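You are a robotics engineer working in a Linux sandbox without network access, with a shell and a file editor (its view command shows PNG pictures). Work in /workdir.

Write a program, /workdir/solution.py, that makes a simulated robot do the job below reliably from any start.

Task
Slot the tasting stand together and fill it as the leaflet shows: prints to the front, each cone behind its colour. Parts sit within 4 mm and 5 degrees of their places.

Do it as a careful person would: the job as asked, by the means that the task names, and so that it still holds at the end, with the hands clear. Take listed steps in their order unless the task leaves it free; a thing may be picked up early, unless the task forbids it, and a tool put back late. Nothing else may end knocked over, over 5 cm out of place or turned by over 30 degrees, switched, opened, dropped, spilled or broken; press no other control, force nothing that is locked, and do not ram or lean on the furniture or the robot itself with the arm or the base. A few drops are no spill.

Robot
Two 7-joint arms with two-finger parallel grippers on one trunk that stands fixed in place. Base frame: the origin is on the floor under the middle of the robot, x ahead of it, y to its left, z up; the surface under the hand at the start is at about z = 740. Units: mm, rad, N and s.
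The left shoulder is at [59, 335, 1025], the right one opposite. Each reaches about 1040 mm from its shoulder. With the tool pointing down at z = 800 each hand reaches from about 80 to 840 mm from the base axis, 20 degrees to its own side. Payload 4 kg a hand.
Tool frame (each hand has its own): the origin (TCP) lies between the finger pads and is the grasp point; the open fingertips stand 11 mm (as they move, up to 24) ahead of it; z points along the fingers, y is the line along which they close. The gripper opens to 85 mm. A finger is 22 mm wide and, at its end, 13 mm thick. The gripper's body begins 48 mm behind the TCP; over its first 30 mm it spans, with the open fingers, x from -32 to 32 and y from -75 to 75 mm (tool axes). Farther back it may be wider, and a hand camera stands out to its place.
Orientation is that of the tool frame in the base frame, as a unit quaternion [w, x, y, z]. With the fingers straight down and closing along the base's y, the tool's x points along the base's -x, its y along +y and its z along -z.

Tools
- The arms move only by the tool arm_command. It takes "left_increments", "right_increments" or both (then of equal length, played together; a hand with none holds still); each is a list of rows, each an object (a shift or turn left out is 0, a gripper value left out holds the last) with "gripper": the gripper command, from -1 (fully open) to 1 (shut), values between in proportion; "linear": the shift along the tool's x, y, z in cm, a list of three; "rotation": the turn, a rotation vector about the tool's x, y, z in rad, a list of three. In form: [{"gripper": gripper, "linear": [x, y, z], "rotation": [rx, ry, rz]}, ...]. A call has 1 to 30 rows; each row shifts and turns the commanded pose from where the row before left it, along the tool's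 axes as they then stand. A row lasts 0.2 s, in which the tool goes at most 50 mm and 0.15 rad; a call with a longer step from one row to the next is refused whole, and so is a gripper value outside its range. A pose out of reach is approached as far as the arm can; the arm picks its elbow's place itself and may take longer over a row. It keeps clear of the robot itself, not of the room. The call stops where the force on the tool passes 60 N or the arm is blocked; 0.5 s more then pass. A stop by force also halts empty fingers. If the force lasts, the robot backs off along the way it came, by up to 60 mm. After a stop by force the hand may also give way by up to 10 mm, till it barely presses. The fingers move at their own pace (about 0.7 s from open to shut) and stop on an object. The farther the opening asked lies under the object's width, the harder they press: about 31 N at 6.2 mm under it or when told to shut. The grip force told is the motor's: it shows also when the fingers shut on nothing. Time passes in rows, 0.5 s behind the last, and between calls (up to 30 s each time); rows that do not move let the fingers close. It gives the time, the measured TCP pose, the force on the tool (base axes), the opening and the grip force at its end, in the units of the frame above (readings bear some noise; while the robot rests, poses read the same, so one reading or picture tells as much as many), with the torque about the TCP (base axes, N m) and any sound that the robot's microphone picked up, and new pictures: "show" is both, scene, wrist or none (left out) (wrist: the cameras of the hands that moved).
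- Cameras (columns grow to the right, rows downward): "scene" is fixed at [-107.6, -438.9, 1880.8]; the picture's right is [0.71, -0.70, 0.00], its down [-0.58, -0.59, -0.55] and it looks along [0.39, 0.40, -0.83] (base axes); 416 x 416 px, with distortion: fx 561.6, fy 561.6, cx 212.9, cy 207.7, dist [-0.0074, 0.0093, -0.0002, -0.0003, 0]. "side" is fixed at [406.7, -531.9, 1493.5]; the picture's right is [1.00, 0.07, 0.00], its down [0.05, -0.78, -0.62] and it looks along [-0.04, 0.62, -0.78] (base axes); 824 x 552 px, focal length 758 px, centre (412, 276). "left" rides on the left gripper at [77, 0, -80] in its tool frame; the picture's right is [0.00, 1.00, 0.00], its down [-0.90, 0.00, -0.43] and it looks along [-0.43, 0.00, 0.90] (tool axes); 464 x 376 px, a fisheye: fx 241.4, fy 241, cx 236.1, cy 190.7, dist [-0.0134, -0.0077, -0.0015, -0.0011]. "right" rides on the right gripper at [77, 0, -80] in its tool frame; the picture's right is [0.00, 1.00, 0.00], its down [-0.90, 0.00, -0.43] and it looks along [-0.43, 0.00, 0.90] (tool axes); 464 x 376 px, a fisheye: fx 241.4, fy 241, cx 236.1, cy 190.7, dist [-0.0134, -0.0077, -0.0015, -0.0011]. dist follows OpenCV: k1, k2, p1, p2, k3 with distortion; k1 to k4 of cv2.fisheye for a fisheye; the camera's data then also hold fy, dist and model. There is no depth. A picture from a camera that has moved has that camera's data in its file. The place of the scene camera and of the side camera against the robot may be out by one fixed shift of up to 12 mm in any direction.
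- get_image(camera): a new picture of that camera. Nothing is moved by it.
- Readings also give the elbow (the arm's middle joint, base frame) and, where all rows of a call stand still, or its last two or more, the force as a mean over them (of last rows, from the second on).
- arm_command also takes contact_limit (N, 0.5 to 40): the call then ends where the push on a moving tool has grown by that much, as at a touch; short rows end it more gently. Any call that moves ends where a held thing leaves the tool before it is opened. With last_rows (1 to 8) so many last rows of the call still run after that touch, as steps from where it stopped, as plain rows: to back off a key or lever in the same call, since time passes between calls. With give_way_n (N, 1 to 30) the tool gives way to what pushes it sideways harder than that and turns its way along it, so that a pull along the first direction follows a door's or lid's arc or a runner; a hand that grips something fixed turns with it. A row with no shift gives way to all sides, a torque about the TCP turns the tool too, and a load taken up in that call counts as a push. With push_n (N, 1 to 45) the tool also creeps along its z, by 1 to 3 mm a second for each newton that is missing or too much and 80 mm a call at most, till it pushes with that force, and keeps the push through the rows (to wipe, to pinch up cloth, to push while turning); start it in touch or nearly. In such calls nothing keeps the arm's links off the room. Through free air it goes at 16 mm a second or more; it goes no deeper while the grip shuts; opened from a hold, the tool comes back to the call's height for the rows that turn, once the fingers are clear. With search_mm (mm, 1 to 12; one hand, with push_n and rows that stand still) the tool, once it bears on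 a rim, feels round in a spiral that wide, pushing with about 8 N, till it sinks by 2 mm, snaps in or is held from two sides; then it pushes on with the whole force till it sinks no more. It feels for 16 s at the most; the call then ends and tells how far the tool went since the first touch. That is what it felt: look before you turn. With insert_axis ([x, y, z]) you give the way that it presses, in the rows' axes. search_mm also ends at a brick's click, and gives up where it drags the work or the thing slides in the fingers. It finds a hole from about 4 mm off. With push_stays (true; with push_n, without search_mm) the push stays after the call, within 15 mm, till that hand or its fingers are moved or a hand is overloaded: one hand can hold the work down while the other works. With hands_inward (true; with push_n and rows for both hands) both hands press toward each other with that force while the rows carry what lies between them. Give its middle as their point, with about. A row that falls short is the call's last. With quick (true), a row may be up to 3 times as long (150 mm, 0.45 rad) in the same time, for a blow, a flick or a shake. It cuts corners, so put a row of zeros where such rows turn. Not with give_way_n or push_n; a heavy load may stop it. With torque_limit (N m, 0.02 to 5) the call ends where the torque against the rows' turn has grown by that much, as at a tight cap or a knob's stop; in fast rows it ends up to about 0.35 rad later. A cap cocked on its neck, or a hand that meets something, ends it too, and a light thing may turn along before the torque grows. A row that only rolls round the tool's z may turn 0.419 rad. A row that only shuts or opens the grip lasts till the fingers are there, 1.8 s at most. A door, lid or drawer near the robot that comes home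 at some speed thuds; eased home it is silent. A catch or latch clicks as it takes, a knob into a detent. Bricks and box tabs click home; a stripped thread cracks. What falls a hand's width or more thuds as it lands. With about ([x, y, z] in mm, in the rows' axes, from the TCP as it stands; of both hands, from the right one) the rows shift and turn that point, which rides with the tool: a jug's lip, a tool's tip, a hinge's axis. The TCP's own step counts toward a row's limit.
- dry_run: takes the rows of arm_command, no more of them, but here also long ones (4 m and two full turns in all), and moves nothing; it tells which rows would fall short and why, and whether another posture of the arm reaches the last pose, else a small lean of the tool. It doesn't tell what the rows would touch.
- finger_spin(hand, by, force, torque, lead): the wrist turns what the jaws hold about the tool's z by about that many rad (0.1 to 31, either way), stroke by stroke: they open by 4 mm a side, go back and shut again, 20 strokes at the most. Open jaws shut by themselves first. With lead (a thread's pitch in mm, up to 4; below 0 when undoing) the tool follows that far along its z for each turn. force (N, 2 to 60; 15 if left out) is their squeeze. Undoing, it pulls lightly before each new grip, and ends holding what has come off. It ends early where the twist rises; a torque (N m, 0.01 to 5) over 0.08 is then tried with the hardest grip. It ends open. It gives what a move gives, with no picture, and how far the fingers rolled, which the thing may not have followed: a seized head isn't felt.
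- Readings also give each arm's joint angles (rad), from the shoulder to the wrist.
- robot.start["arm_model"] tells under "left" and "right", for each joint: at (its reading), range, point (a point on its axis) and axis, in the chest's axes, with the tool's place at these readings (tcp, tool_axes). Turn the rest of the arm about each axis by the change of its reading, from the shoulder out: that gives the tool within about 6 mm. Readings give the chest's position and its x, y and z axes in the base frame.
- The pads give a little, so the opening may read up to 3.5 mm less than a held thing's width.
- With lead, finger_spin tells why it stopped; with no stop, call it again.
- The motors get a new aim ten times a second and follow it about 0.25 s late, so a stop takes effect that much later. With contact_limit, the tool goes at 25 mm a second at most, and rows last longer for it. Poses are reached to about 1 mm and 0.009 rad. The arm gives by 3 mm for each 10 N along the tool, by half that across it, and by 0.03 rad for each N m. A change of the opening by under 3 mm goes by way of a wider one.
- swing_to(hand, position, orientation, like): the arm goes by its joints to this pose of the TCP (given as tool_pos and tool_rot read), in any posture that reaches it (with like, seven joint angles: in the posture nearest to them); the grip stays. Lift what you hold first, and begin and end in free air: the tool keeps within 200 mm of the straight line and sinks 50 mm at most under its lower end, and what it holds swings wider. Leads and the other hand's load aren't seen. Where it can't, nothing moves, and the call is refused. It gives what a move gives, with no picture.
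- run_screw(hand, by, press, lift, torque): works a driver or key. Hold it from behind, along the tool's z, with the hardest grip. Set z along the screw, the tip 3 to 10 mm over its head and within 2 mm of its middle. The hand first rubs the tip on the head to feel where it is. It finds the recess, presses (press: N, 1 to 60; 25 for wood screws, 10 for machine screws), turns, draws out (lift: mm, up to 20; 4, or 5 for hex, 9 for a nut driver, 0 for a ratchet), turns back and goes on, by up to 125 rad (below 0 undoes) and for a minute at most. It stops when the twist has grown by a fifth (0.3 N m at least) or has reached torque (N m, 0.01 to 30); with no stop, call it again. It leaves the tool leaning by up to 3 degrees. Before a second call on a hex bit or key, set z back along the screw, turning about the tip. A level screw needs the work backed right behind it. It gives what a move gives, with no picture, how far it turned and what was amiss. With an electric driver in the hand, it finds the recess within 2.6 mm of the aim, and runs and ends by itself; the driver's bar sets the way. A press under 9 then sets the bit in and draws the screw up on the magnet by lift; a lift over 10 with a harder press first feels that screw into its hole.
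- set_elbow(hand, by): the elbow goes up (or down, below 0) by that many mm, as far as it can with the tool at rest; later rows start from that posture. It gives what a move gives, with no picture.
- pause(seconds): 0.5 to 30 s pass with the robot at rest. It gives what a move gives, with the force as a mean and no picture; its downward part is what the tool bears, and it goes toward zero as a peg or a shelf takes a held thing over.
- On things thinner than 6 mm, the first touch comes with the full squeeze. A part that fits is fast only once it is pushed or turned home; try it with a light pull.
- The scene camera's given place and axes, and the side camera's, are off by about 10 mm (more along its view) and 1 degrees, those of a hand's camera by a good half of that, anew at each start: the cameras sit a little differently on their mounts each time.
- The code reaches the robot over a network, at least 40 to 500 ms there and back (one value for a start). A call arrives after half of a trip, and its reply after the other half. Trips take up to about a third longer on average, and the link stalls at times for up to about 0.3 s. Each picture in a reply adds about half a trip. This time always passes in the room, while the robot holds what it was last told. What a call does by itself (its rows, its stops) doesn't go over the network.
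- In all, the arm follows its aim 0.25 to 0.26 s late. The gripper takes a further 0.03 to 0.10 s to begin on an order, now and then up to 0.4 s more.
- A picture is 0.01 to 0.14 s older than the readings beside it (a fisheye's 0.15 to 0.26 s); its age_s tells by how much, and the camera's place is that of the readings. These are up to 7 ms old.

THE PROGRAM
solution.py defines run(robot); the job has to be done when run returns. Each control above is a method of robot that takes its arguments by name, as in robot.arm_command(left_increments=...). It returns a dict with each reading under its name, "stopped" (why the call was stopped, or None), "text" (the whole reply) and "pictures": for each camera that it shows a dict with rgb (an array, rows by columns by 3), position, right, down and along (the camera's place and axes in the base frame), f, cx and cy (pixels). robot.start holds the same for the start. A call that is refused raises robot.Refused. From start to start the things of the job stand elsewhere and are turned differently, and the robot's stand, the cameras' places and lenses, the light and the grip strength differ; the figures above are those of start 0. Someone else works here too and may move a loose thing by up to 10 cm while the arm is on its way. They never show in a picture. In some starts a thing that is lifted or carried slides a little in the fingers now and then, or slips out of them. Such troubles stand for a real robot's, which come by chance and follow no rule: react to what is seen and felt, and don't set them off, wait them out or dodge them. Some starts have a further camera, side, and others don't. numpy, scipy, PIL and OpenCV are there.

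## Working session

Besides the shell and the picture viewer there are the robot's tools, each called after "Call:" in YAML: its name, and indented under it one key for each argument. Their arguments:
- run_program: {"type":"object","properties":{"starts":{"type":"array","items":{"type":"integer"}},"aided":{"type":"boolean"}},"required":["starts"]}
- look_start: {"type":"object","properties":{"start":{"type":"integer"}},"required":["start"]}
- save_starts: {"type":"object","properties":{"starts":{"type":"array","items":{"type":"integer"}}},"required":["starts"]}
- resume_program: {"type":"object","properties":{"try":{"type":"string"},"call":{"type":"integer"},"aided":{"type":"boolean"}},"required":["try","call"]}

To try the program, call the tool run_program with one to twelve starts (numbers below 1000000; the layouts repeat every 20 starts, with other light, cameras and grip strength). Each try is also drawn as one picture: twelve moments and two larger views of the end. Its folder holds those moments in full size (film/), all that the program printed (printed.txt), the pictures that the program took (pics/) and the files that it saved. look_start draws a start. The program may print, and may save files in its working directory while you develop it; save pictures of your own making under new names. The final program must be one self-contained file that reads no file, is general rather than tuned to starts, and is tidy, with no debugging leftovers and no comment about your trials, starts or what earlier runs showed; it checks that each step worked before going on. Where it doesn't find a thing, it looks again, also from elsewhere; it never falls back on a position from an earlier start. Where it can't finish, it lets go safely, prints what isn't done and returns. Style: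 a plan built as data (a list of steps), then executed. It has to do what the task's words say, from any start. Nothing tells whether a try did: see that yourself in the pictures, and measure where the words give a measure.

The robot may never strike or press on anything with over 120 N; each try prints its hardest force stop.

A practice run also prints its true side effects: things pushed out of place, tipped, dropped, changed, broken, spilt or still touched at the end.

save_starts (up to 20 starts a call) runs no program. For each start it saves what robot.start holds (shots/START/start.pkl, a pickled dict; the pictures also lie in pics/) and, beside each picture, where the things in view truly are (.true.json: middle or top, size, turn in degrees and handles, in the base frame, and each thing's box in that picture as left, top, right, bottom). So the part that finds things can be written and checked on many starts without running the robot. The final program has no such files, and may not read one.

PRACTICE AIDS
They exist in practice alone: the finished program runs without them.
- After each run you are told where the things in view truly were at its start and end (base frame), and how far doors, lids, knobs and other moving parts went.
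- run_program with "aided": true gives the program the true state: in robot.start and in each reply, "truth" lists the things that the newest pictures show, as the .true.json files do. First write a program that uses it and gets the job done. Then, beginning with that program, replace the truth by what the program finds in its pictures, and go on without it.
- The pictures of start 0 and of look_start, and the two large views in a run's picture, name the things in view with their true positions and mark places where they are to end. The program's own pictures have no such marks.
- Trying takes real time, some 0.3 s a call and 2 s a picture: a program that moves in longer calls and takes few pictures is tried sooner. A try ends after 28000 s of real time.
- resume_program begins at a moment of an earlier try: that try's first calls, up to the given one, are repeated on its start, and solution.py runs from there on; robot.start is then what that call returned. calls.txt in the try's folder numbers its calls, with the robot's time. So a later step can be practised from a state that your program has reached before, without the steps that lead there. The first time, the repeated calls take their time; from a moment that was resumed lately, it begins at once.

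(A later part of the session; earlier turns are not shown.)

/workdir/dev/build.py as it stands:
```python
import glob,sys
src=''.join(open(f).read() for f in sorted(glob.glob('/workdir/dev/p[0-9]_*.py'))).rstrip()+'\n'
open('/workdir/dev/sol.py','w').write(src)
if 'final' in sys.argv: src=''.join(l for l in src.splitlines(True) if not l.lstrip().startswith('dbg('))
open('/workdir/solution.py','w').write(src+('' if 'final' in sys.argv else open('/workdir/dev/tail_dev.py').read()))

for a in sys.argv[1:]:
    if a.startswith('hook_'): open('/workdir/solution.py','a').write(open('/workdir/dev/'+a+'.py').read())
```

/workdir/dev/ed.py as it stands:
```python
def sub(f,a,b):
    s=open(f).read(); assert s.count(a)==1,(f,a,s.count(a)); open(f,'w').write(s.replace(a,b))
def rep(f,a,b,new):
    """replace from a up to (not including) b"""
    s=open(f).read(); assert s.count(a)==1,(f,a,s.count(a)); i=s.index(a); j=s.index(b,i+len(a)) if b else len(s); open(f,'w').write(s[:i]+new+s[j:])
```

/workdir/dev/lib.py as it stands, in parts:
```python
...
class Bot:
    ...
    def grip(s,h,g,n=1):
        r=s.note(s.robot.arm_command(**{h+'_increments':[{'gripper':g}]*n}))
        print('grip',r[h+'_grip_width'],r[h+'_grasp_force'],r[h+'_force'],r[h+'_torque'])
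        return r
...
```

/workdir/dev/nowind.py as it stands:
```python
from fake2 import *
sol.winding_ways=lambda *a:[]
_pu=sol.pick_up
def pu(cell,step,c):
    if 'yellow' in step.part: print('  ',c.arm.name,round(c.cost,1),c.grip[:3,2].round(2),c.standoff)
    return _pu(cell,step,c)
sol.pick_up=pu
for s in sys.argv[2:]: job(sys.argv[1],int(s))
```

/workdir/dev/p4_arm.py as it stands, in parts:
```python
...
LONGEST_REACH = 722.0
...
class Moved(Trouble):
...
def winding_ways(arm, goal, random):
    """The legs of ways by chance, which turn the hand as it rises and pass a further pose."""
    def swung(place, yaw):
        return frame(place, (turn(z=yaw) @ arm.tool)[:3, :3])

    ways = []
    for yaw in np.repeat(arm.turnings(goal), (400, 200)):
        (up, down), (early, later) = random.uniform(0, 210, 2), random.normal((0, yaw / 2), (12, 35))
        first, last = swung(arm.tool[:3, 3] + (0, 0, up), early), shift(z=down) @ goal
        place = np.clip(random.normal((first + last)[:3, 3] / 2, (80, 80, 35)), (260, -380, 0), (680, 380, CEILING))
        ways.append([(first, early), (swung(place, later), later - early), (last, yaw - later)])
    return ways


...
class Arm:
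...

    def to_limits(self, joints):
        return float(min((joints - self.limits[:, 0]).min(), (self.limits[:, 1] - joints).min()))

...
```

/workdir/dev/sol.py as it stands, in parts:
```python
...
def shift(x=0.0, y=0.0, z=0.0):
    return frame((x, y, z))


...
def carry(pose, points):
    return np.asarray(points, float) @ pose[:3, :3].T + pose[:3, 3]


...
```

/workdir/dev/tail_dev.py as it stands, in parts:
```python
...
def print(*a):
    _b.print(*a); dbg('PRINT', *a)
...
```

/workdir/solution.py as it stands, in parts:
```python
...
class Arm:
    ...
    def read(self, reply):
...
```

```bash
cd /workdir/dev; cat p6_job.py
```

```text
# ---------------------------------------------------------------- the plan

LEANS = (0, -15, 15, -30, 30)
ANY_TURN = tuple(range(0, 360, 15))
LONGEST_DROP = 26.0


@dataclass(eq=False)
class Kind:
    """How a kind of part is handled. The fingers close along its y."""
    width: float        # between the pads
    gape: float         # the opening on the way to it and from it
    height: float       # of the point where it is held, over its origin
    bites: tuple        # how far the fingertips may reach past that point, the best first
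    top: float          # its own height
    lift: float         # the rise that takes it clear of where it waits or sits
    depth: float        # how far over its seat it first meets the stand
    press: float        # the force that seats it; 0 for what just rests there
    symmetry: tuple     # the turns that leave it the same
    play: np.ndarray    # its freedom where it waits
    clamps: list        # where else the pads can close on it: (a frame with that line as its y, the width there)

    @property
    def is_round(self):
        return self.symmetry is ANY_TURN


@dataclass(eq=False)
class Step:
    part: str
    kind: Kind
    seat: np.ndarray    # in the plinth's frame
    halts: tuple = ()   # seats where it may change hands if no single hand can do the step


ALONG_X, ALONG_Z = turn(z=90), turn(x=90)
SIDE_CLAMPS = ([(shift(x, 0, z), THICK) for x, z in ((0, 88), (30, 83), (58, 45), (25, 8))]
               + [(shift(z=z) @ ALONG_X, width) for z, width in ((7, 80), (95, 24), (99, 24), (103, 24))]
               + [(shift(57, 0, 53) @ ALONG_Z, 74.5)])
RAIL_CLAMPS = ([(shift(x, 0, 30 if abs(x) > 100 else 40), THICK) for x in (0, -45, 45, -90, 90, -123, 123)]
               + [(shift(x, 0, 25) @ ALONG_Z, 50) for x in (0, -50, 50, -90, 90, -122, 122, -131, 131)])
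SIGN_CLAMPS = [(shift(side * x, 0, z), THICK) for side in (-1, 1)
               for x, z in ((15, 122), (45, 122), (65, 120), (85, 116), (122, 90), (122, 60), (122, 34), (122, 14),
                            (15, 10), (55, 10), (92, 10))]
SHELF_CLAMPS = ([(shift(x, 0, 3), 52) for x in (0, 25, 53, 80, 120)]
                + [(shift(104, y, 3) @ ALONG_Z, THICK) for y in (-18, 18)])
CONE_CLAMPS = [(shift(z=CONE_HEIGHT - 4), 2 * CONE_RADIUS), (shift(z=55), 31)]
POT_CLAMPS = [(shift(z=z), 2 * POT_RADIUS) for z in (33, 7)]

SIDE_KIND = Kind(THICK, 14, SHOULDER, (25, 11), 99, 32, TAB, 8, (0, 180), IN_RACK, SIDE_CLAMPS)
RAIL_KIND = Kind(THICK, 24, 38, (17, 12), 50, 46, 2 * NOTCH, 8, (0,), IN_RACK, RAIL_CLAMPS)
SIGN_KIND = Kind(THICK, 24, 110, (15,), 134, 46, 2 * NOTCH, 8, (0,), IN_RACK, SIGN_CLAMPS)
SHELF_KIND = Kind(52, 62, 3, (15, 10), THICK, 25, 9, 6, (0, 180), ON_TABLE, SHELF_CLAMPS)
CONE_KIND = Kind(2 * CONE_RADIUS, 56, CONE_HEIGHT, (26, 21, 16, 11), CONE_HEIGHT, 85, CONE_SUNK, 0, ANY_TURN, UPRIGHT,
                 CONE_CLAMPS)
POT_KIND = Kind(2 * POT_RADIUS, 40, 31, (12, 7), 58, 30, POCKET_DEPTH, 5, ANY_TURN, UPRIGHT, POT_CLAMPS)
NOTCHED = (RAIL_KIND, SIGN_KIND)

SIDE_FOOT = PLINTH_TOP - TAB
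HUNG = SIDE_FOOT + SHOULDER - 2 * NOTCH
SHELF_FOOT = SIDE_FOOT + SHOULDER


def make_plan(cell, colours):
    """The leaflet's steps. Cones go into every other hole first, which leaves the fingers the most room."""
    plinth, rack = cell.things["plinth"], cell.things["rack"]
    near, far = sorted((shift(x, SLOT_Y, SIDE_FOOT) @ turn(z=90) for x in (-SLOT_X, SLOT_X)),
                       key=lambda seat: gap(plinth.pose @ seat, rack.pose)[0])
    return [
        Step("front side board", SIDE_KIND, far, (near,)),
        Step("rear side board", SIDE_KIND, near),
        Step("label rail", RAIL_KIND, shift(0, SLOT_Y - NOTCH_Y, HUNG)),
        Step("cone shelf", SHELF_KIND, shift(0, SLOT_Y, SHELF_FOOT)),
        Step("sign board", SIGN_KIND, shift(0, SLOT_Y + NOTCH_Y, HUNG)),
        *[Step(colours[hole] + " cone", CONE_KIND, shift(HOLES[hole], SLOT_Y, SHELF_FOOT + THICK - CONE_SUNK))
          for hole in (0, 2, 1, 3)],
        Step("toothpick pot", POT_KIND, shift(*POCKET, PLINTH_TOP - POCKET_DEPTH)),
    ]


# ---------------------------------------------------------------- choosing a hand and a hold


@dataclass
class Choice:
    cost: float
    arm: Arm
    grip: np.ndarray    # the tool in the part's frame
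    standoff: float     # how far over its hold the hand stops to look
    take: np.ndarray    # the turn of the part's frame for picking it up
    seat: np.ndarray    # the part's place in the plinth's frame


def holds(kind):
    """The ways to hold a part, the best first: (cost, the tool in its frame, the standoff)."""
    flips = (0,) if 180 in kind.symmetry else (0, 180)
    return sorted(((abs(lean) / 12 + (kind.bites[0] - bite) / 4,
                    pointing((0, 0, kind.height), flip, lean) @ shift(z=bite - finger_reach(kind.width)),
                    kind.top - kind.height + bite + 22)
                   for lean in LEANS for flip in flips for bite in kind.bites), key=lambda hold: hold[0])


def finger_play(kind):
    return (kind.gape - kind.width) / 2 - 1.8


def evasion(tool, hand, obstacles, play):
    """The shift along the closing line, within the play, that keeps the hand clearest: (clearance, shift)."""
    best = (-np.inf, 0.0)
    for y in sorted(set(np.linspace(-play, play, 5)), key=abs):
        clearance = hand.at(tool @ shift(y=y)).clearance(obstacles, 5.0)
        if clearance > best[0] + 0.1:
            best = (clearance, y)
        if clearance >= 5.0 or clearance < -2 * play:
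            break
    return best


def release_height(tool, kind, obstacles):
    """How far over its seat a part that just rests there is let go, so that the fingers stay clear."""
    hand, height = gripper_boxes(kind.gape), 0.0
    while not kind.press and height < LONGEST_DROP:
        missing = 2.0 - hand.at(shift(z=height) @ tool).clearance(obstacles, 5.0)
        if missing <= 0:
            break
        height += max(missing, 1.0)
    return min(height, LONGEST_DROP)


def strain(arm, tool, kind, rise, obstacles, play=0.0):
    """How awkward it is to come down on a pose from so far above; infinite if it can't be done.

    Where the fingers have play, they may as a last resort edge a loose neighbour aside by as much.
    """
    top = shift(z=rise) @ tool
    if arm.stretch(top) > LONGEST_REACH:
        return np.inf
    hand = gripper_boxes(kind.gape)
    clearance = np.inf
    for height in (0, rise / 3, 2 * rise / 3, rise):
        clearance = min(clearance, evasion(shift(z=height) @ tool, hand, obstacles, play)[0])
        if clearance < 0.5 - min(2 * play, 4.5):
            return np.inf
    postures = [arm.posture(pose) for pose in (tool, top)]
    if any(joints is None for joints in postures) or arm.links(postures[0])[1:].clearance(obstacles) < 15:
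        return np.inf
    return (max(arm.stretch(top) - 650, 0) / 25 + max(380 - arm.stretch(tool), 0) / 25
            + (5 - clearance) / 2 + 30 * (clearance < 0.5)
            + 4 * max(abs(postures[0][6]) - 2.2, 0) + max(-arm.side * tool[1, 3] - 100, 0) / 60)


def easiest(options):
    """The least of (cost, angle) pairs, stopping at the first that costs next to nothing."""
    best = (np.inf, 0)
    for option in options:
        best = min(best, option)
        if best[0] < 0.05:
            break
    return best


def placing(cell, step, arm, grip, obstacles):
    """The easiest turn in which to set the part in its seat with this grip: (strain, angle)."""
    def option(angle):
        tool = cell.things["plinth"].pose @ step.seat @ turn(z=angle) @ grip
        early = release_height(tool, step.kind, obstacles)
        rise = step.kind.depth + HOVER - early
        return strain(arm, shift(z=early) @ tool, step.kind, rise, obstacles) + (early / 10) ** 2, angle

    return easiest(map(option, step.kind.symmetry))


def choose(cell, step):
    """The easiest way for one hand to take the upright part to its seat, or None.

    A hand is loath to lean as it did in a grip that it had to give up.
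    """
    part, kind = cell.things[step.part], step.kind
    obstacles = cell.obstacles(part)
    best = None
    for least, grip, standoff in holds(kind):
        for arm in cell.arms:
            if best and best.cost <= least:
                return best
            own = least + 12 * sum(abs(old[2, 0] - grip[2, 0]) < 0.12 for name, old in arm.given_up if name == part.name)
            picking, take = easiest((strain(arm, part.pose @ turn(z=angle) @ grip, kind, max(standoff, kind.lift),
                                            obstacles, finger_play(kind)), angle) for angle in kind.symmetry)
            if own + picking < (best.cost if best else np.inf):
                setting, put = placing(cell, step, arm, grip, obstacles)
                if own + picking + setting < (best.cost if best else np.inf):
                    best = Choice(own + picking + setting, arm, grip, standoff, turn(z=take), step.seat @ turn(z=put))
    return best


# ---------------------------------------------------------------- choosing how to take up a fallen part

STANDOFF = 60.0
STEEPEST = 70.0
CLEAR_WIDTH = 800.0     # beyond it the bench holds things that belong to other work
ROLLS = (0, -12, 12, -24, 24)


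@dataclass(eq=False)
class Catch:
    arm: Arm
    kind: Kind          # with the width and the gape of this grip
    grip: np.ndarray    # the tool in the part's frame
    entry: np.ndarray   # the same while the fingers close
    take: np.ndarray    # the turn of the part's frame for it


def is_from_above(grip):
    return grip[2, 2] < -0.8


def clamp_grips(kind, bites, rolls=(0,)):
    """The ways for the pads to close on a part: (cost, the kind with that width, the tool in its frame).

    Only on a wide hold can the hand be rolled against the part.
    """
    for clamp, width in kind.clamps:
        held = replace(kind, width=width, gape=min(width + 9, FULL_OPENING))
        for lean, flip, bite, roll in product(range(0, 360, 15), (0, 180), bites, rolls if width > 45 else (0,)):
            depth = bite + width / 2 * abs(math.sin(math.radians(roll)))
            grip = clamp @ pointing((0, 0, 0), flip, lean) @ turn(x=roll) @ shift(z=depth - finger_reach(width))
            yield 8 / bite + abs(clamp[0, 3]) / 60 + abs(roll) / 6 + 3 * (not is_from_above(grip)), held, grip


def hook_grips(kind, shape):
    """The ways to get one finger under the edge of a flat-lying board: (cost, the kind, the grip, the entry).

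    The hand comes in wide open, which lets it lie flattest, and rolled against the board.
    """
    outline = shape.edges(2000 * shape.normal)[0]
    thin = replace(kind, clamps=[(clamp, width) for clamp, width in kind.clamps if width == THICK])
    for cost, held, grip in clamp_grips(thin, (9, 4, 1)):
        points = carry(inverse(grip), outline)
        edge = points[np.abs(points[:, 0]) < 16, 2].min()
        depth = finger_reach(THICK) - edge
        for roll in (-38, -33, -28, -23, 23, 28, 33, 38) if 9 < depth < 24 else ():
            entry = (grip @ shift(0, math.copysign(THICK / 2, roll), edge) @ turn(x=-roll)
                     @ shift(0, -math.copysign(FULL_OPENING / 2 - 2, roll), depth - finger_reach(FULL_OPENING)))
            yield cost + abs(roll) / 10, replace(held, gape=FULL_OPENING), grip, entry


def can_come_in(kind, tool, obstacles):
    hand = gripper_boxes(kind.gape)
    return all(hand.at(tool @ shift(z=-back)).clearance(obstacles, 2.0) > 1 for back in np.linspace(0, STANDOFF, 4))


def can_grip(kind, grip, shape):
    """Whether the open hand is clear of the part, and the pads then have enough of it between them."""
    pads = gripper_boxes(kind.width - 14).at(grip)
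    return can_come_in(kind, grip, shape.boxes) and pads.clearance(shape.boxes) < -4.5


def can_reach(arm, tools, obstacles):
    postures = (arm.posture(tool) for tool in tools)
    return all(joints is not None and arm.links(joints)[1:].clearance(obstacles) > 15 for joints in postures)


def catches(cell, step):
    """The ways to close a hand on the part as it lies, the best first. Chance varies them from try to try.

    Later come those in which the fingertips may touch what the part lies on, and last the hooks, the flattest first.
    """
    part, offered = cell.things[step.part], set()
    surroundings = [cell.obstacles(part).at(shift(z=-slack)) for slack in (0.0, 2.5)]
    clamps = clamp_grips(step.kind, (20, 13, 9, 6, 3, 2), (0,) if step.kind.is_round else ROLLS)
    for grips in (((*clamp, clamp[2]) for clamp in clamps), hook_grips(step.kind, part.shape)):
        ranked = []
        for (cost, kind, grip, entry), take in product(grips, [turn(z=angle) for angle in step.kind.symmetry]):
            tool = part.pose @ take @ entry
            tilt = math.degrees(math.acos(np.clip(-tool[2, 2], -1, 1)))
            outside = max(abs(carry(tool, (0, 0, -100))[1]) - CLEAR_WIDTH / 2, 0)
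            if tilt < STEEPEST:
                cost += (tilt / 28) ** 2 if entry is grip else (STEEPEST - tilt) / 3
                ranked.append((cost + outside / 40 + cell.random.random() / 2, kind, grip, entry, take))
        for obstacles, (_, kind, grip, entry, take) in product(surroundings, sorted(ranked, key=lambda row: row[0])):
            tool = part.pose @ take @ entry
            arms = [arm for arm in cell.arms if (entry.tobytes(), arm) not in offered]
            if (arms and can_come_in(kind, tool, obstacles) and can_grip(kind, grip, part.shape)
                    and gripper_boxes(kind.width).at(tool).clearance(obstacles, 2.0) > -0.5):
                for arm in sorted(arms, key=lambda arm: -arm.side * tool[1, 3]):
                    if can_reach(arm, (tool, tool @ shift(z=-STANDOFF)), obstacles):
                        offered.add((entry.tobytes(), arm))
                        yield Catch(arm, kind, grip, entry, take)


def meetings(cell, giving, taking):
    """Poses in the air in which the part can pass from one hand to the other, each coming from its own side."""
    first, second = giving.grip[:3, 2], taking.grip[:3, 2]
    hands = [gripper_boxes(catch.kind.gape).at(catch.grip) for catch in (giving, taking)]
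    if abs(first @ second) > 0.72 or hands[0].clearance(hands[1]) < 4:
        return
    down, across, side = unit(first + second), unit(first - second), giving.arm.side
    level = frame(rotation=np.array([-side * np.cross(down, across), -side * across, -down]))
    centre = shift(*-(giving.grip + taking.grip)[:3, 3] / 2)
    obstacles = Boxes.join([ROBOT, airspace_floor(TABLE + 195), cell.things["leaflet"].boxes()])
    for yaw, x in product((0, 25, -25, 50, -50), (450, 370, 530)):
        pose = shift(x, 0, TABLE + 320) @ turn(z=yaw) @ level @ centre
        if all(hand.at(pose).clearance(obstacles) > 10
               and can_reach(catch.arm, (pose @ catch.grip @ shift(z=-back) for back in (0, STANDOFF)), obstacles)
               for catch, hand in zip((giving, taking), hands)):
            yield pose


def plan_rescue(cell, step):
    """The catches that get the part from where it lies into a hand that can set it down, and its seat."""
    part = cell.things[step.part]
    obstacles = cell.obstacles(part)
    sides = [turn(z=angle) for angle in (0, 180) if angle in step.kind.symmetry]
    grips = [(kind, side @ grip) for _, kind, grip in sorted(clamp_grips(step.kind, (13, 9)), key=lambda row: row[0])
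             if can_grip(kind, grip, part.shape) for side in sides]
    grips = [(step.kind, grip) for _, grip, _ in holds(step.kind)] + grips
    takers = {arm: [Catch(arm, kind, grip, grip, turn()) for kind, grip in grips] for arm in cell.arms}

    @cache
    def seat_for(catch):
        if is_from_above(catch.grip):
            setting, put = placing(cell, replace(step, kind=catch.kind), catch.arm, catch.grip, obstacles)
            if setting < np.inf:
                return step.seat @ turn(z=put)
        return None

    def chains(chain, passes):
        last = chain[-1]
        if seat_for(last) is not None:
            yield chain
        elif passes:
            for taking in takers[cell.other(last.arm)]:
                if (passes > 1 or is_from_above(taking.grip)) and any(True for _ in meetings(cell, last, taking)):
                    yield from chains(chain + [taking], passes - 1)

    for passes, count in ((1, 300), (2, 12)):
        for catch in islice(catches(cell, step), count):
            for chain in chains([catch], passes):
                return chain, seat_for(chain[-1])
    raise Trouble("no hand can take the %s to its place" % step.part)
```

```bash
cd /workdir/dev; cat p7_hands.py
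```

```text
# ---------------------------------------------------------------- keeping track

IN_HAND = freedom(4, 0.7, 4, 1, 4, 0.7)
CONE_IN_HAND = freedom(8, 8, 4, 4, 4, 0.01)
IN_SEAT = freedom(3, 3, 3, 3, 3, 1)
ROUND_IN_SEAT = freedom(3, 3, 3, 3, 3, 0.01)
AS_SEEN = freedom(0.2, 0.2, 0.2, 0.05, 0.05, 0.05)


def track_stand(cell, views):
    """Follow the plinth, and with it all that stands on it."""
    plinth = cell.things["plinth"]
    before = plinth.pose
    if not borne_out(cell, plinth, views, freedom(3, 3, 0.01, 0.001, 0.001, 1), least=0.4):
        raise Moved("plinth")
    for name in cell.placed:
        cell.things[name].pose = plinth.pose @ inverse(before) @ cell.things[name].pose


def track_load(cell, arm, views):
    """Follow the held part, which may have slid or turned between the pads; a wide swing has to show clearly.

    The small pot, which is felt into its pocket anyway, keeps its grip where it is too dim to make out.
    """
    part, pads = arm.load, arm.tool @ shift(z=12)
    slides, rolls, pitches, play = (0, 6, 12, 18, 24, -8), (0,), (0, -7, 7), IN_HAND
    if part.shape is POT:
        slides, pitches = (0, 10), (0,)
    elif arm.kind.is_round:
        slides, rolls, play = (0, 10), (0, -8, 8), CONE_IN_HAND
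    elif np.abs(arm.grip[:3, 1]).max() < 0.99:
        slides, rolls, play = (0, 10), ROLLS, ANY_WAY
    elif abs(arm.grip[1, 1]) < 0.99:
        play = ANY_WAY

    def shows(swings, least):
        guesses = [shift(z=-slide) @ pads @ turn(x=roll, y=pitch) @ inverse(pads) @ part.pose
                   for slide, roll, pitch in swings]
        return borne_out(cell, part, views, play, guesses, least)

    if shows(product(slides, rolls, pitches), 0.47) or shows(product([0], [0], range(-90, 91, 6)), 0.62):
        arm.grip = inverse(part.pose) @ arm.tool
    elif part.shape is not POT:
        raise Trouble("can't make out the %s in the hand" % part.name)


def post_watcher(cell, arm, target):
    """Bring the other hand to where its camera looks at the held part along the closing line."""
    watcher, part = cell.other(arm), arm.load
    middle = carry(part.pose, (0, 0, 0))
    screens = Boxes.join([cell.screens(part), arm.boxes()])
    marks = carry(part.pose, part.shape.edges(carry(inverse(part.pose), watcher.tool[:3, 3]))[0])[::3]
    ranked = []
    for yaw in range(0, 360, 15):
        for lean in (10, 25, 40):
            for distance in (230, 280, 340):
                tool = aim(middle, distance, yaw, lean)
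                eye = carry(tool, MOUNT[:3, 3])
                if 330 < watcher.stretch(tool) < 700 and tool[2, 3] > TABLE + 90:
                    way, swing = gap(watcher.tool, tool)
                    ranked.append((distance / 250 - 2.5 * min(abs(unit(middle - eye) @ part.pose[:3, 1]), 0.75)
                                   + way / 1500 + swing / 600 + 3 * screens.hide(eye, marks).mean(), tool))
    ranked.sort(key=lambda pair: pair[0])
    cell.open_safely(watcher, FULL_OPENING)
    hand = gripper_boxes(FULL_OPENING)
    sweep = Boxes.join(hand.at(shift(z=z) @ target @ arm.grip) for z in (0, 60))
    tools = [tool for _, tool in ranked if hand.at(tool).clearance(sweep) > 20]
    return [watcher] if cell.go_to_any(watcher, tools, (watcher,)) else []


# ---------------------------------------------------------------- picking up and putting down

FEELERS = ((0, 0), (0, 0), (0, 1), (0, -1), (1, 0), (-1, 0), (0.9, 0.9), (-0.9, -0.9), (0.9, -0.9), (-0.9, 0.9))
COAXINGS = ((12, {"give_way_n": 2}), (14, {"search_mm": 2}), (16, {"give_way_n": 1}))


def approach(cell, step, choice):
    """Come down on the part, looking at it first from over the tall things and then from close by."""
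    arm, part = choice.arm, cell.things[step.part]
    hold = part.pose @ choice.grip
    highs = [rise for rise in np.arange(TALL_THINGS + 40 - hold[2, 3], choice.standoff + 20, -20)
             if arm.stretch(shift(z=rise) @ hold) < LONGEST_REACH - 5]
    for rise in highs[:1] + [choice.standoff]:
        goal = shift(z=rise) @ part.pose @ choice.grip
        if highs and rise == choice.standoff:
            cell.settle(arm, goal, 3.0)
        else:
            cell.travel(arm, goal)
        views, expected = [cell.look(arm)], part.pose
        guesses = [shift(*offset) @ expected for offset in disc(9, 0, 6)]
        if not borne_out(cell, part, views, step.kind.play, guesses, 0.45) or gap(expected, part.pose)[0] > 20:
            part.pose = expected
            raise Moved(part.name)
    for name in set(RACK_BOARDS) - cell.placed - {part.name} if part.name in RACK_BOARDS else ():
        borne_out(cell, cell.things[name], views, IN_RACK)


def pick_up(cell, step, choice):
    arm, kind, part = choice.arm, step.kind, cell.things[step.part]
    part.pose = part.pose @ choice.take
    cell.open_safely(arm, kind.gape)
    approach(cell, step, choice)
    hold = part.pose @ choice.grip
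    hand, obstacles = gripper_boxes(kind.gape), cell.obstacles(part)
    over = shift(z=choice.standoff - 19) @ hold
    room, wide = evasion(over, hand, obstacles, 8.0)
    if room < 0:
        raise Trouble("the hand has no room beside the " + part.name)
    aside = evasion(hold, hand, obstacles, finger_play(kind))[1]
    cell.settle(arm, shift(z=19) @ over @ shift(y=wide), 2.0)
    cell.settle(arm, over @ shift(y=wide), 1.5)
    cell.settle(arm, over @ shift(y=aside), 0.6)
    if cell.nudge(arm, (0, 0, hold[2, 3] - arm.tool[2, 3]), 3.0, contact_limit=5):
        if arm.tool[2, 3] - hold[2, 3] > 0.3 * kind.bites[0]:
            raise Blocked("the fingers met something beside the " + part.name)
        hold[2, 3] = arm.tool[2, 3] + 1.5
    rows = rows_through(arm.tool, between(arm.tool, frame(hold[:3, 3], arm.tool[:3, :3]), step=1.0))
    rows[0]["gripper"] = gripper_value(kind.width + 3)
    close_on(cell, arm, kind, part, rows)
    lift_off(cell, arm, kind.lift)


def close_on(cell, arm, kind, part, rows):
    """Play the last rows of the way to a part, shut the fingers and see that they hold it."""
    cell.command(arm, rows + [{}, {"gripper": 1}, {}, {}])
    if not kind.width - 4.5 < arm.opening < kind.width + 2.5:
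        cell.set_opening(arm, kind.gape)
        raise Moved(part.name)
    cell.homes.setdefault(part.name, part.pose)
    arm.load, arm.kind, arm.grip, arm.source = part, kind, inverse(part.pose) @ arm.tool, part.pose
    if abs(arm.grip[1, 1]) > 0.99:
        arm.grip[1, 3] = 0.0


def lift_off(cell, arm, rise):
    if cell.nudge(arm, (0, 0, rise), 4.0, contact_limit=12):
        name = arm.load.name
        put_back(cell, arm)
        raise Trouble("the %s doesn't come free" % name)


def swing_up(cell, catch, part):
    """Shut the hand, whose lower finger raises the board's edge, and rise till the board lies along the pads."""
    corners = part.shape.boxes.corners.reshape(-1, 3)
    pivot = corners[np.argmax(corners @ catch.grip[:3, 2])]
    swing = frame(rotation=(catch.entry @ inverse(catch.grip))[:3, :3])
    cell.set_opening(catch.arm, 0)
    cell.straight(catch.arm, part.pose @ shift(*pivot) @ swing @ shift(*-pivot) @ catch.grip, 6.0, contact_limit=25)
    part.pose = catch.arm.tool @ inverse(catch.grip)


def seize(cell, catch, part):
    """From the standoff, go in along the fingers and close them on the part."""
    arm, hold = catch.arm, part.pose @ catch.entry
    cell.settle(arm, hold @ shift(z=-0.6 * STANDOFF), 0.6)
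    way = (hold - arm.tool)[:3, 3]
    if cell.nudge(arm, way, 3.0, contact_limit=5):
        missing = np.linalg.norm((hold - arm.tool)[:3, 3])
        cell.nudge(arm, -unit(way) * (STANDOFF if missing > 5 else 2.5), contact_limit=10)
        if missing > 5:
            raise Blocked("the fingers met something beside the " + part.name)
    if catch.entry is catch.grip:
        close_on(cell, arm, catch.kind, part, [{"gripper": gripper_value(catch.kind.width + 3)}])
    else:
        swing_up(cell, catch, part)
        close_on(cell, arm, catch.kind, part, [])


def hand_over(cell, giving, taking):
    """Pass the held part to the other hand in the air."""
    giver, taker, part = giving.arm, taking.arm, giving.arm.load
    cell.park(taker)
    cell.set_opening(taker, taking.kind.gape)
    if not cell.go_to_any(giver, [pose @ giving.grip for pose in meetings(cell, giving, taking)], (giver,)):
        raise Trouble("the hands can't meet")
    for _ in range(3):
        goal = part.pose @ taking.grip @ shift(z=-STANDOFF)
        if not cell.try_travel(taker, goal):
            raise Trouble("the hands can't meet")
        track_load(cell, giver, [cell.look(giver), cell.look(taker)])
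        distance, angle = gap(goal, part.pose @ taking.grip @ shift(z=-STANDOFF))
        dbg('   meet', round(distance, 1), round(angle, 1))
        if distance < 10 and angle < 5:
            break
    if gripper_boxes(taking.kind.gape).at(part.pose @ taking.grip).clearance(giver.boxes()) < 1:
        raise Trouble("the %s has slid too far" % part.name)
    seize(cell, taking, part)
    giver.load, taker.source = None, cell.homes[part.name]
    cell.set_opening(giver, giving.kind.gape)
    cell.nudge(giver, -STANDOFF * giver.tool[:3, 2], contact_limit=8)


def rescue(cell, step, views):
    """Take up a part that lies in any way, so that a hand holds it fit for its seat; returns the seat."""
    part = cell.things[step.part]
    chain, seat = plan_rescue(cell, step)
    dbg('   rescue', chain[0].arm.name, [(c.kind.width, carry(c.grip, (0, 0, finger_reach(c.kind.width))).round(), c.grip[:3, 2]) for c in chain])
    catch = chain[0]
    part.pose = part.pose @ catch.take
    cell.open_safely(catch.arm, catch.kind.gape)
    cell.travel(catch.arm, part.pose @ catch.entry @ shift(z=-STANDOFF))
    close = [cell.look(catch.arm)]
    if not (borne_out(cell, part, views + close, ANY_WAY) and borne_out(cell, part, close, AS_SEEN, least=0.3)):
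        raise Moved(part.name)
    seize(cell, catch, part)
    lift_off(cell, catch.arm, 70)
    for giving, taking in zip(chain, chain[1:]):
        hand_over(cell, giving, taking)
    return seat


def seat_pose(cell, step, seat, views):
    """Where the part is to go: what hangs on the side boards goes by how they lean."""
    plinth = cell.things["plinth"]
    if step.kind not in (*NOTCHED, SHELF_KIND):
        return plinth.pose @ seat
    leans = []
    for side in (thing for thing in cell.things.values() if thing.shape is SIDE):
        borne_out(cell, side, views, freedom(0.5, 0.3, 0.5, 2, 0.2, 0.3), reaches=(5, 3, 2))
        x = carry(inverse(plinth.pose) @ side.pose, (0, 0, SHOULDER))[0]
        leans.append(x - math.copysign(SLOT_X, x))
    dbg('   leans', np.round(leans, 2))
    return plinth.pose @ shift(x=np.mean(leans)) @ seat


def line_up(cell, step, seat, lookers, feeler):
    """Hold the part just over its seat, correcting by what the cameras see; returns where the seat is."""
    arm = cell.holder()
    for _ in range(4):
        views = [cell.look(looker) for looker in lookers]
        track_stand(cell, views)
        track_load(cell, arm, views)
        target = seat_pose(cell, step, seat, views) @ shift(*feeler)
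        hover = shift(z=step.kind.depth + 3.5) @ target
        distance, angle = gap(arm.load.pose, hover)
        dbg('   off', to_twist(inverse(hover) @ arm.load.pose) * [1, 1, 1, 57.3, 57.3, 57.3])
        if angle > 15:
            cell.travel(arm, shift(z=HOVER) @ hover @ arm.grip)
        else:
            cell.settle(arm, hover @ arm.grip, 0.3 if distance < 6 else 1.0, inverse(arm.grip)[:3, 3])
        if distance < 3 and angle < 1.0:
            break
    return target


def lower(cell, step, arm, target):
    """Let the part down and tell whether it went in; if not, lift it off again.

    A board that binds in the notches is coaxed further in, as pulling it out could lift the side boards.
    """
    kind, part = step.kind, arm.load

    def short():
        return part.pose[2, 3] - target[2, 3]

    if not kind.press:
        early = release_height(target @ arm.grip, kind, cell.obstacles(part))
        dbg('   early', early)
        cell.settle(arm, shift(z=early + 12) @ target @ arm.grip, 0.5, inverse(arm.grip)[:3, 3])
        cell.nudge(arm, (0, 0, -11), 2.0, contact_limit=4)
        return True
    cell.nudge(arm, (0, 0, -short() - 4), 1.5, contact_limit=kind.press)
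    if kind.is_round and short() > kind.depth / 2:
        cell.push_down(arm, 8, search_mm=4)
    dbg('   short', round(short(), 1), (inverse(target) @ part.pose)[:2, 3])
    if short() > (NOTCH - 1 if kind in NOTCHED else min(kind.depth / 2, 8)):
        cell.nudge(arm, (0, 0, kind.depth + 4 - short()), 3.0)
        return False
    if short() > 2.5:
        cell.nudge(arm, (0, 0, -short() - 4), 1.5, contact_limit=1.5 * kind.press)
    for force, manner in COAXINGS if kind in NOTCHED else ():
        if short() > 2.5:
            cell.push_down(arm, force, **manner)
            dbg('   coaxed', manner, round(short(), 1))
    return True


def let_go(cell, arm):
    arm.load, kind = None, arm.kind
    cell.command(arm, [{"gripper": gripper_value(kind.width + 3.5)}, {}, {"gripper": gripper_value(kind.gape)}, {}])
    cell.nudge(arm, (0, 0, kind.top - kind.height + kind.bites[0] + 15), 5.0, contact_limit=10)


def sits_right(cell, step, views):
    """Whether the views show the part in its seat."""
    part = cell.things[step.part]
    track_stand(cell, views)
    target = part.pose = cell.things["plinth"].pose @ step.seat
    guesses = [shift(z=z) @ target @ turn(y=pitch) for z in (6, 12, 20) for pitch in (0, -4, 4)]
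    seen = borne_out(cell, part, views, ROUND_IN_SEAT if step.kind.is_round else IN_SEAT, guesses, 0.45)
    face_front(cell, part, views)
    middle = shift(z=step.kind.top / 2)
    distance, angle = gap(target @ middle, part.pose @ middle)
    dbg('   SEATED', part.name, seen, to_twist(inverse(target @ middle) @ part.pose @ middle) * [1, 1, 1, 57.3, 57.3, 57.3])
    return seen and distance < (5 if step.kind.is_round else 3.2) and angle < 4


def press_home(cell, step):
    """Push down the higher end of a hung board with shut fingers; tells whether it then sits right."""
    part = cell.things[step.part]
    over = max((carry(part.pose, (x, 0, step.kind.top + 22)) for x in (-95, 95)), key=lambda point: point[2])
    poses = [pointing(over, heading(part.pose) + across, lean) @ shift(z=-finger_reach(0))
             for lean in (0, 20, -20) for across in (90, -90)]
    for arm in sorted(cell.arms, key=lambda arm: -arm.side * over[1]):
        cell.open_safely(arm, 0)
        if cell.go_to_any(arm, poses, (cell.other(arm), arm)):
            if cell.nudge(arm, (0, 0, -45), 2.0, contact_limit=4):
                cell.push_down(arm, 15, give_way_n=2)
            cell.nudge(arm, (0, 0, 50))
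            break
    return sits_right(cell, step, look_around(cell, part))


def put_down(cell, step, seat):
    arm = cell.holder()
    target = cell.things["plinth"].pose @ seat
    cell.travel(arm, shift(z=step.kind.depth + HOVER) @ target @ arm.grip)
    lookers = [arm] + post_watcher(cell, arm, target)
    if not any(lower(cell, step, arm, line_up(cell, step, seat, lookers, feeler)) for feeler in FEELERS):
        raise Trouble("the %s doesn't go in" % step.part)
    let_go(cell, arm)
    if not (sits_right(cell, step, [cell.look(looker) for looker in lookers])
            or step.kind in NOTCHED and any(press_home(cell, step) for _ in range(3))):
        raise Trouble("the %s doesn't sit right" % step.part)


def bare_spots(cell, arm):
    """Poses of the hand, leaning as it does now, with its load just over the bare table; the roomiest first."""
    things = Boxes.join(thing.boxes() for thing in cell.things_but([arm.load.name]))
    hand, load = cell.hand_boxes(arm), arm.load.shape.boxes.at(inverse(arm.grip))
    leaning = frame(rotation=arm.tool[:3, :3])
    height = TABLE + 20 - hand.at(leaning).corners[..., 2].min()
    poses = [shift(x, y, height) @ turn(z=yaw) @ leaning
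             for x, y, yaw in product(range(260, 561, 50), range(-300, 301, 50), range(0, 360, 45))]
    return sorted((pose for pose in poses if load.at(pose).corners[..., 0].min() > NEAR_EDGE),
                  key=lambda pose: -hand.at(pose).clearance(things, 80))


def put_back(cell, arm):
    """Set the held part down where it came from, or else on the bare table."""
    over = shift(z=arm.kind.lift + SLIDE) @ arm.source @ arm.grip
    if np.linalg.norm((over - arm.tool)[:2, 3]) > 5:
        spots = bare_spots(cell, arm)
        if cell.make_way(arm, over):
            cell.settle(arm, over, 0.5)
        else:
            cell.go_to_any(arm, spots, ())
    cell.nudge(arm, (0, 0, TABLE - arm.load.boxes().corners[..., 2].min()), 2.0, contact_limit=5)
    let_go(cell, arm)


# ---------------------------------------------------------------- the job

ATTEMPTS = 9


def draw_back(cell):
    """Raise the empty hands that are down among the things."""
    for arm in cell.arms:
        if not arm.load and arm.tool[2, 3] < TALL_THINGS + 40:
            cell.nudge(arm, (0, 0, 45), contact_limit=15)


def recover(cell, step, troubles, seat):
    """Take the hands back, give up a grip that has failed twice and look for what has moved."""
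    last, arm = troubles[-1], cell.holder()
    if arm and (seat is None or len(troubles) % 2 == 0):
        arm.given_up.append((step.part, arm.grip))
        put_back(cell, arm)
    draw_back(cell)
    if isinstance(last, Moved) and last.name not in cell.homes:
        if last.name == step.part and sum(str(trouble) == str(last) for trouble in troubles) > 1:
            cell.homes[step.part] = cell.things[step.part].pose
        else:
            find_again(cell, last.name)


def take(cell, step, usual):
    """Get the part into a hand that can set it down; returns its seat, or None if it sits there already.

    An upright part is taken by one of its usual holds, if that is allowed and there is room.
    """
    part, views = cell.things[step.part], []
    if step.part in cell.homes:
        seat = cell.things["plinth"].pose @ step.seat
        views = find_stray(cell, part, seat)
        found = part.pose
        if np.linalg.norm((found - seat)[:2, 3]) < 8 and sits_right(cell, step, views):
            return None
        part.pose = found
    upright = part.pose[2, 2] > math.cos(math.radians(5))
    choice = usual and upright and (choose(cell, step) or change_hands(cell, step))
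    if not choice:
        return rescue(cell, step, views or find_stray(cell, part, part.pose))
    dbg('   choice', choice.arm.name, round(choice.cost, 1), choice.grip[:3, 2], choice.standoff)
    pick_up(cell, step, choice)
    return choice.seat


def change_hands(cell, step):
    """Take the part to a halt on its way; returns how to go on from there, or None."""
    for halt in (Step(step.part, step.kind, seat) for seat in step.halts):
        choice = choose(cell, halt)
        if choice:
            pick_up(cell, halt, choice)
            put_down(cell, halt, choice.seat)
            return choose(cell, step)
    return None


def perform(cell, step):
    """Do one step, looking and trying again where something goes wrong."""
    troubles, seat = [], None
    cell.placed.discard(step.part)
    while len(troubles) < ATTEMPTS:
        try:
            if troubles:
                print("Trying the %s again: %s." % (step.part, troubles[-1]))
                recover(cell, step, troubles, seat)
            if not cell.holder():
                seat = None
                seat = take(cell, step, usual=len(troubles) % 4 != 3)
            if cell.holder():
                put_down(cell, step, seat)
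            cell.placed.add(step.part)
            return
        except Trouble as trouble:
            dbg('TROUBLE', repr(trouble))
            troubles.append(trouble)
    raise troubles[-1]


def inspect(cell, plan):
    """Look over the finished stand, and put right what has shifted if nothing rests on it."""
    views = look_around(cell, cell.things["cone shelf"])
    for step in plan:
        part = cell.things[step.part]
        in_sight = sum(len(visible_edges(view, part, cell.screens(part))[0]) for view in views) > 50
        if in_sight and not sits_right(cell, step, views):
            cell.placed.discard(step.part)
            if step.kind in (SIGN_KIND, CONE_KIND, POT_KIND):
                perform(cell, step)
            elif sits_right(cell, step, views + look_around(cell, part, 120)):
                cell.placed.add(step.part)


def withdraw(cell):
    """Set down what is still held and take both hands clear."""
    for arm in cell.arms * 2:
        try:
            if arm.load:
                put_back(cell, arm)
            cell.park(arm)
        except Trouble:
            draw_back(cell)


def run(robot):
    cell, plan = Cell(robot), []
    try:
        plan = make_plan(cell, survey(cell))
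        for step in plan:
            dbg('STEP', step.part)
            perform(cell, step)
        dbg('STEP inspect')
        inspect(cell, plan)
    except Exception as trouble:
        dbg(_tb.format_exc())
        print("Stopped: %s." % trouble)
    withdraw(cell)
    left = [step.part for step in plan if step.part not in cell.placed] if plan else ["all parts"]
    print("Not in place: %s." % ", ".join(left) if left else "The stand is built and filled.")
```

```bash
cd /workdir/dev; mkdir -p bak/046a; cp p[0-9]_*.py bak/046a/; cat > /tmp/e1.py <<'EOF'
from ed import sub
sub('p4_arm.py', '''        first, last = swung(arm.tool[:3, 3] + (0, 0, up), early), shift(z=down) @ goal
''', '''        first, last = map(arm.drawn_in, (swung(arm.tool[:3, 3] + (0, 0, up), early), shift(z=down) @ goal))
''')
sub('p4_arm.py', '''    def to_limits(self, joints):
''', '''    def drawn_in(self, tool):
        """The pose, shifted on the level towards the shoulder by as much as it is out of reach."""
        x, y, z = carry(tool, self.wrist) - self.points[1]
        share = min(math.sqrt(max((LONGEST_REACH - 2) ** 2 - z ** 2, 0)) / math.hypot(x, y) - 1, 0)
        return shift(share * x, share * y, 0) @ tool

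    def to_limits(self, joints):
''')
sub('p6_job.py', '''            own = least + 12 * sum(abs(old[2, 0] - grip[2, 0]) < 0.12 for name, old in arm.given_up if name == part.name)
''', '''            own = least + 12 * sum(name == part.name and abs(old[2, 0] - grip[2, 0]) < 0.12
                                   for name, old in arm.given_up)
''')
EOF
PYTHONPATH=. python3 /tmp/e1.py; pkill -f fake2.py; sleep 1; pkill -f fake2.py; cat /tmp/f3 /tmp/f4 | cut -c1-100; python3 build.py; export OMP_NUM_THREADS=1; (timeout 400 python3 fake2.py turn 36 > /tmp/g1 2>&1 &) ; timeout 400 python3 nowind.py tiny 11 > /tmp/g2 2>&1; sleep 5; cut -c1-400 /tmp/g1 /tmp/g2
```

```text
turn 20 [403 -14 114] OK  sim 493s cpu 55s (11, 'yellow cone')    
turn 22 [411 -40 88] OK  sim 510s cpu 57s (11, 'yellow cone')    
turn 24 [494 -79 -71] OK  sim 510s cpu 52s (15, 'yellow cone')    
turn 26 [405 23 108] OK  sim 513s cpu 67s (19, 'yellow cone')    
turn 28 [419 -17 6] OK  sim 504s cpu 53s (11, 'blue cone')    
turn 30 [508 -121 -96] OK  sim 499s cpu 38s (10, 'yellow cone')    
turn 32 [510 -101 84] OK  sim 517s cpu 35s (7, 'sign board')    
turn 34 [468 -13 94] OK  sim 518s cpu 52s (9, 'toothpick pot')    
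turn 36 [578 -25 110] FAIL sim 578s cpu 211s (167, 'toothpick pot') ['toothpL', 'toothpL', 'toothpL'
turn 38 [465 53 -85] OK  sim 534s cpu 66s (14, 'yellow cone')    
turn 40 [380 1 60] OK  sim 490s cpu 66s (18, 'red cone')    
turn 42 [413 -58 83] OK  sim 533s cpu 88s (14, 'yellow cone')    
turn 44 [519 -95 -81] OK  sim 520s cpu 57s (12, 'yellow cone') ['yellowL']   
shove 60 [380 12 -104] OK  sim 526s cpu 56s (15, 'yellow cone')    
shove 61 [535 2 -80] OK  sim 493s cpu 49s (14, 'toothpick pot')    
shove 62 [416 -8 -81] OK  sim 517s cpu 66s (14, 'yellow cone')    
shove 63 [581 -98 -94] OK  sim 531s cpu 78s (15, 'front side board') ['front L', 'rear s-']   
shove 64 [446 -84 -97] OK  sim 483s cpu 43s (11, 'toothpick pot')    
shove 65 [553 -66 -97] OK  sim 469s cpu 32s (8, 'toothpick pot')    
shove 66 [420 33 -88] OK  sim 516s cpu 49s (12, 'yellow cone')    
shove 67 [492 24 -94] OK  sim 489s cpu 42s (9, 'yellow cone')    
shove 68 [357 -33 -87] OK  sim 493s cpu 50s (19, 'yellow cone')    
shove 69 [451 11 -6] OK  sim 509s cpu 61s (14, 'yellow cone') ['yellow-']   
shove 70 [503 -122 -94] OK  sim 516s cpu 60s (13, 'toothpick pot')    
shove 71 [384 -77 152] OK  sim 515s cpu 51s (10, 'yellow cone')    
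shove 72 [541 -116 -86] OK  sim 505s cpu 42s (11, 'yellow cone')    
shove 73 [552 -29 -96] OK  sim 503s cpu 35s (8, 'toothpick pot')    
shove 74 [470 -9 -92] OK  sim 519s cpu 58s (12, 'yellow cone')    
shove 75 [464 -24 -79] OK  sim 513s cpu 67s (14, 'yellow cone')    
shove 76 [549 -16 -41] OK  sim 513s cpu 54s (14, 'blue cone')    
shove 77 [440 -20 -98] OK  sim 508s cpu 63s (16, 'yellow cone')    
turn 36 [578 -25 110] OK  sim 517s cpu 48s (8, 'red cone') ['toothpL']   
   right 8.2 [ 0.5   0.   -0.87] 33.0
   right 9.7 [ 0.26  0.   -0.97] 33.0
tiny 11 [414 -78 146] OK  sim 555s cpu 94s (41, 'yellow cone')  ['Trying the yellow cone again: no free way for the right arm.'] 2 
```

```bash
cd /workdir/dev; python3 build.py final; mkdir -p bak/046; cp p[0-9]_*.py ../solution.py bak/046/; awk 'length>120{print FILENAME": "FNR}' ../solution.py; grep -n "dbg\|_tb\|open(\|pickle" ../solution.py; wc ../solution.py; python3 - <<'EOF'
import ast,re
src=open('/workdir/solution.py').read()
t=ast.parse(src)
names=set()
for n in ast.walk(t):
    if isinstance(n,(ast.FunctionDef,ast.ClassDef)): names.add(n.name)
    if isinstance(n,(ast.Import,ast.ImportFrom)):
        for a in n.names: names.add((a.asname or a.name).split('.')[0])
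for n in t.body:
    if isinstance(n,ast.Assign):
        for x in ast.walk(n):
            if isinstance(x,ast.Name) and isinstance(x.ctx,ast.Store): names.add(x.id)
print([n for n in names if len(re.findall(r'\b'+n+r'\b',src))<2])
EOF
head -40 ../solution.py
```

```text
  2347  13711 110854 ../solution.py
['__getitem__', 'run']
"""Slots the tasting stand together and fills it.

The hands' cameras find the parts by fitting their outlines. make_plan lists the leaflet's steps as data; perform
carries out each one, checks it by sight and touch, and looks and tries again where something goes wrong.
"""
import math
from contextlib import suppress
from dataclasses import dataclass, field, replace
from functools import cache, cached_property
from itertools import islice, permutations, product

import cv2
import numpy as np
from scipy import ndimage
from scipy.spatial.transform import Rotation

# ---------------------------------------------------------------- frames (4 x 4, mm)


def frame(position=(0, 0, 0), rotation=None):
    result = np.eye(4)
    result[:3, 3] = position
    if rotation is not None:
        result[:3, :3] = rotation
    return result


def shift(x=0.0, y=0.0, z=0.0):
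    return frame((x, y, z))


def rotation_matrix(vector):
    return cv2.Rodrigues(np.asarray(vector, float))[0]


def rotation_vector(matrix):
    return Rotation.from_matrix(matrix[:3, :3]).as_rotvec()


def turn(x=0.0, y=0.0, z=0.0):
```

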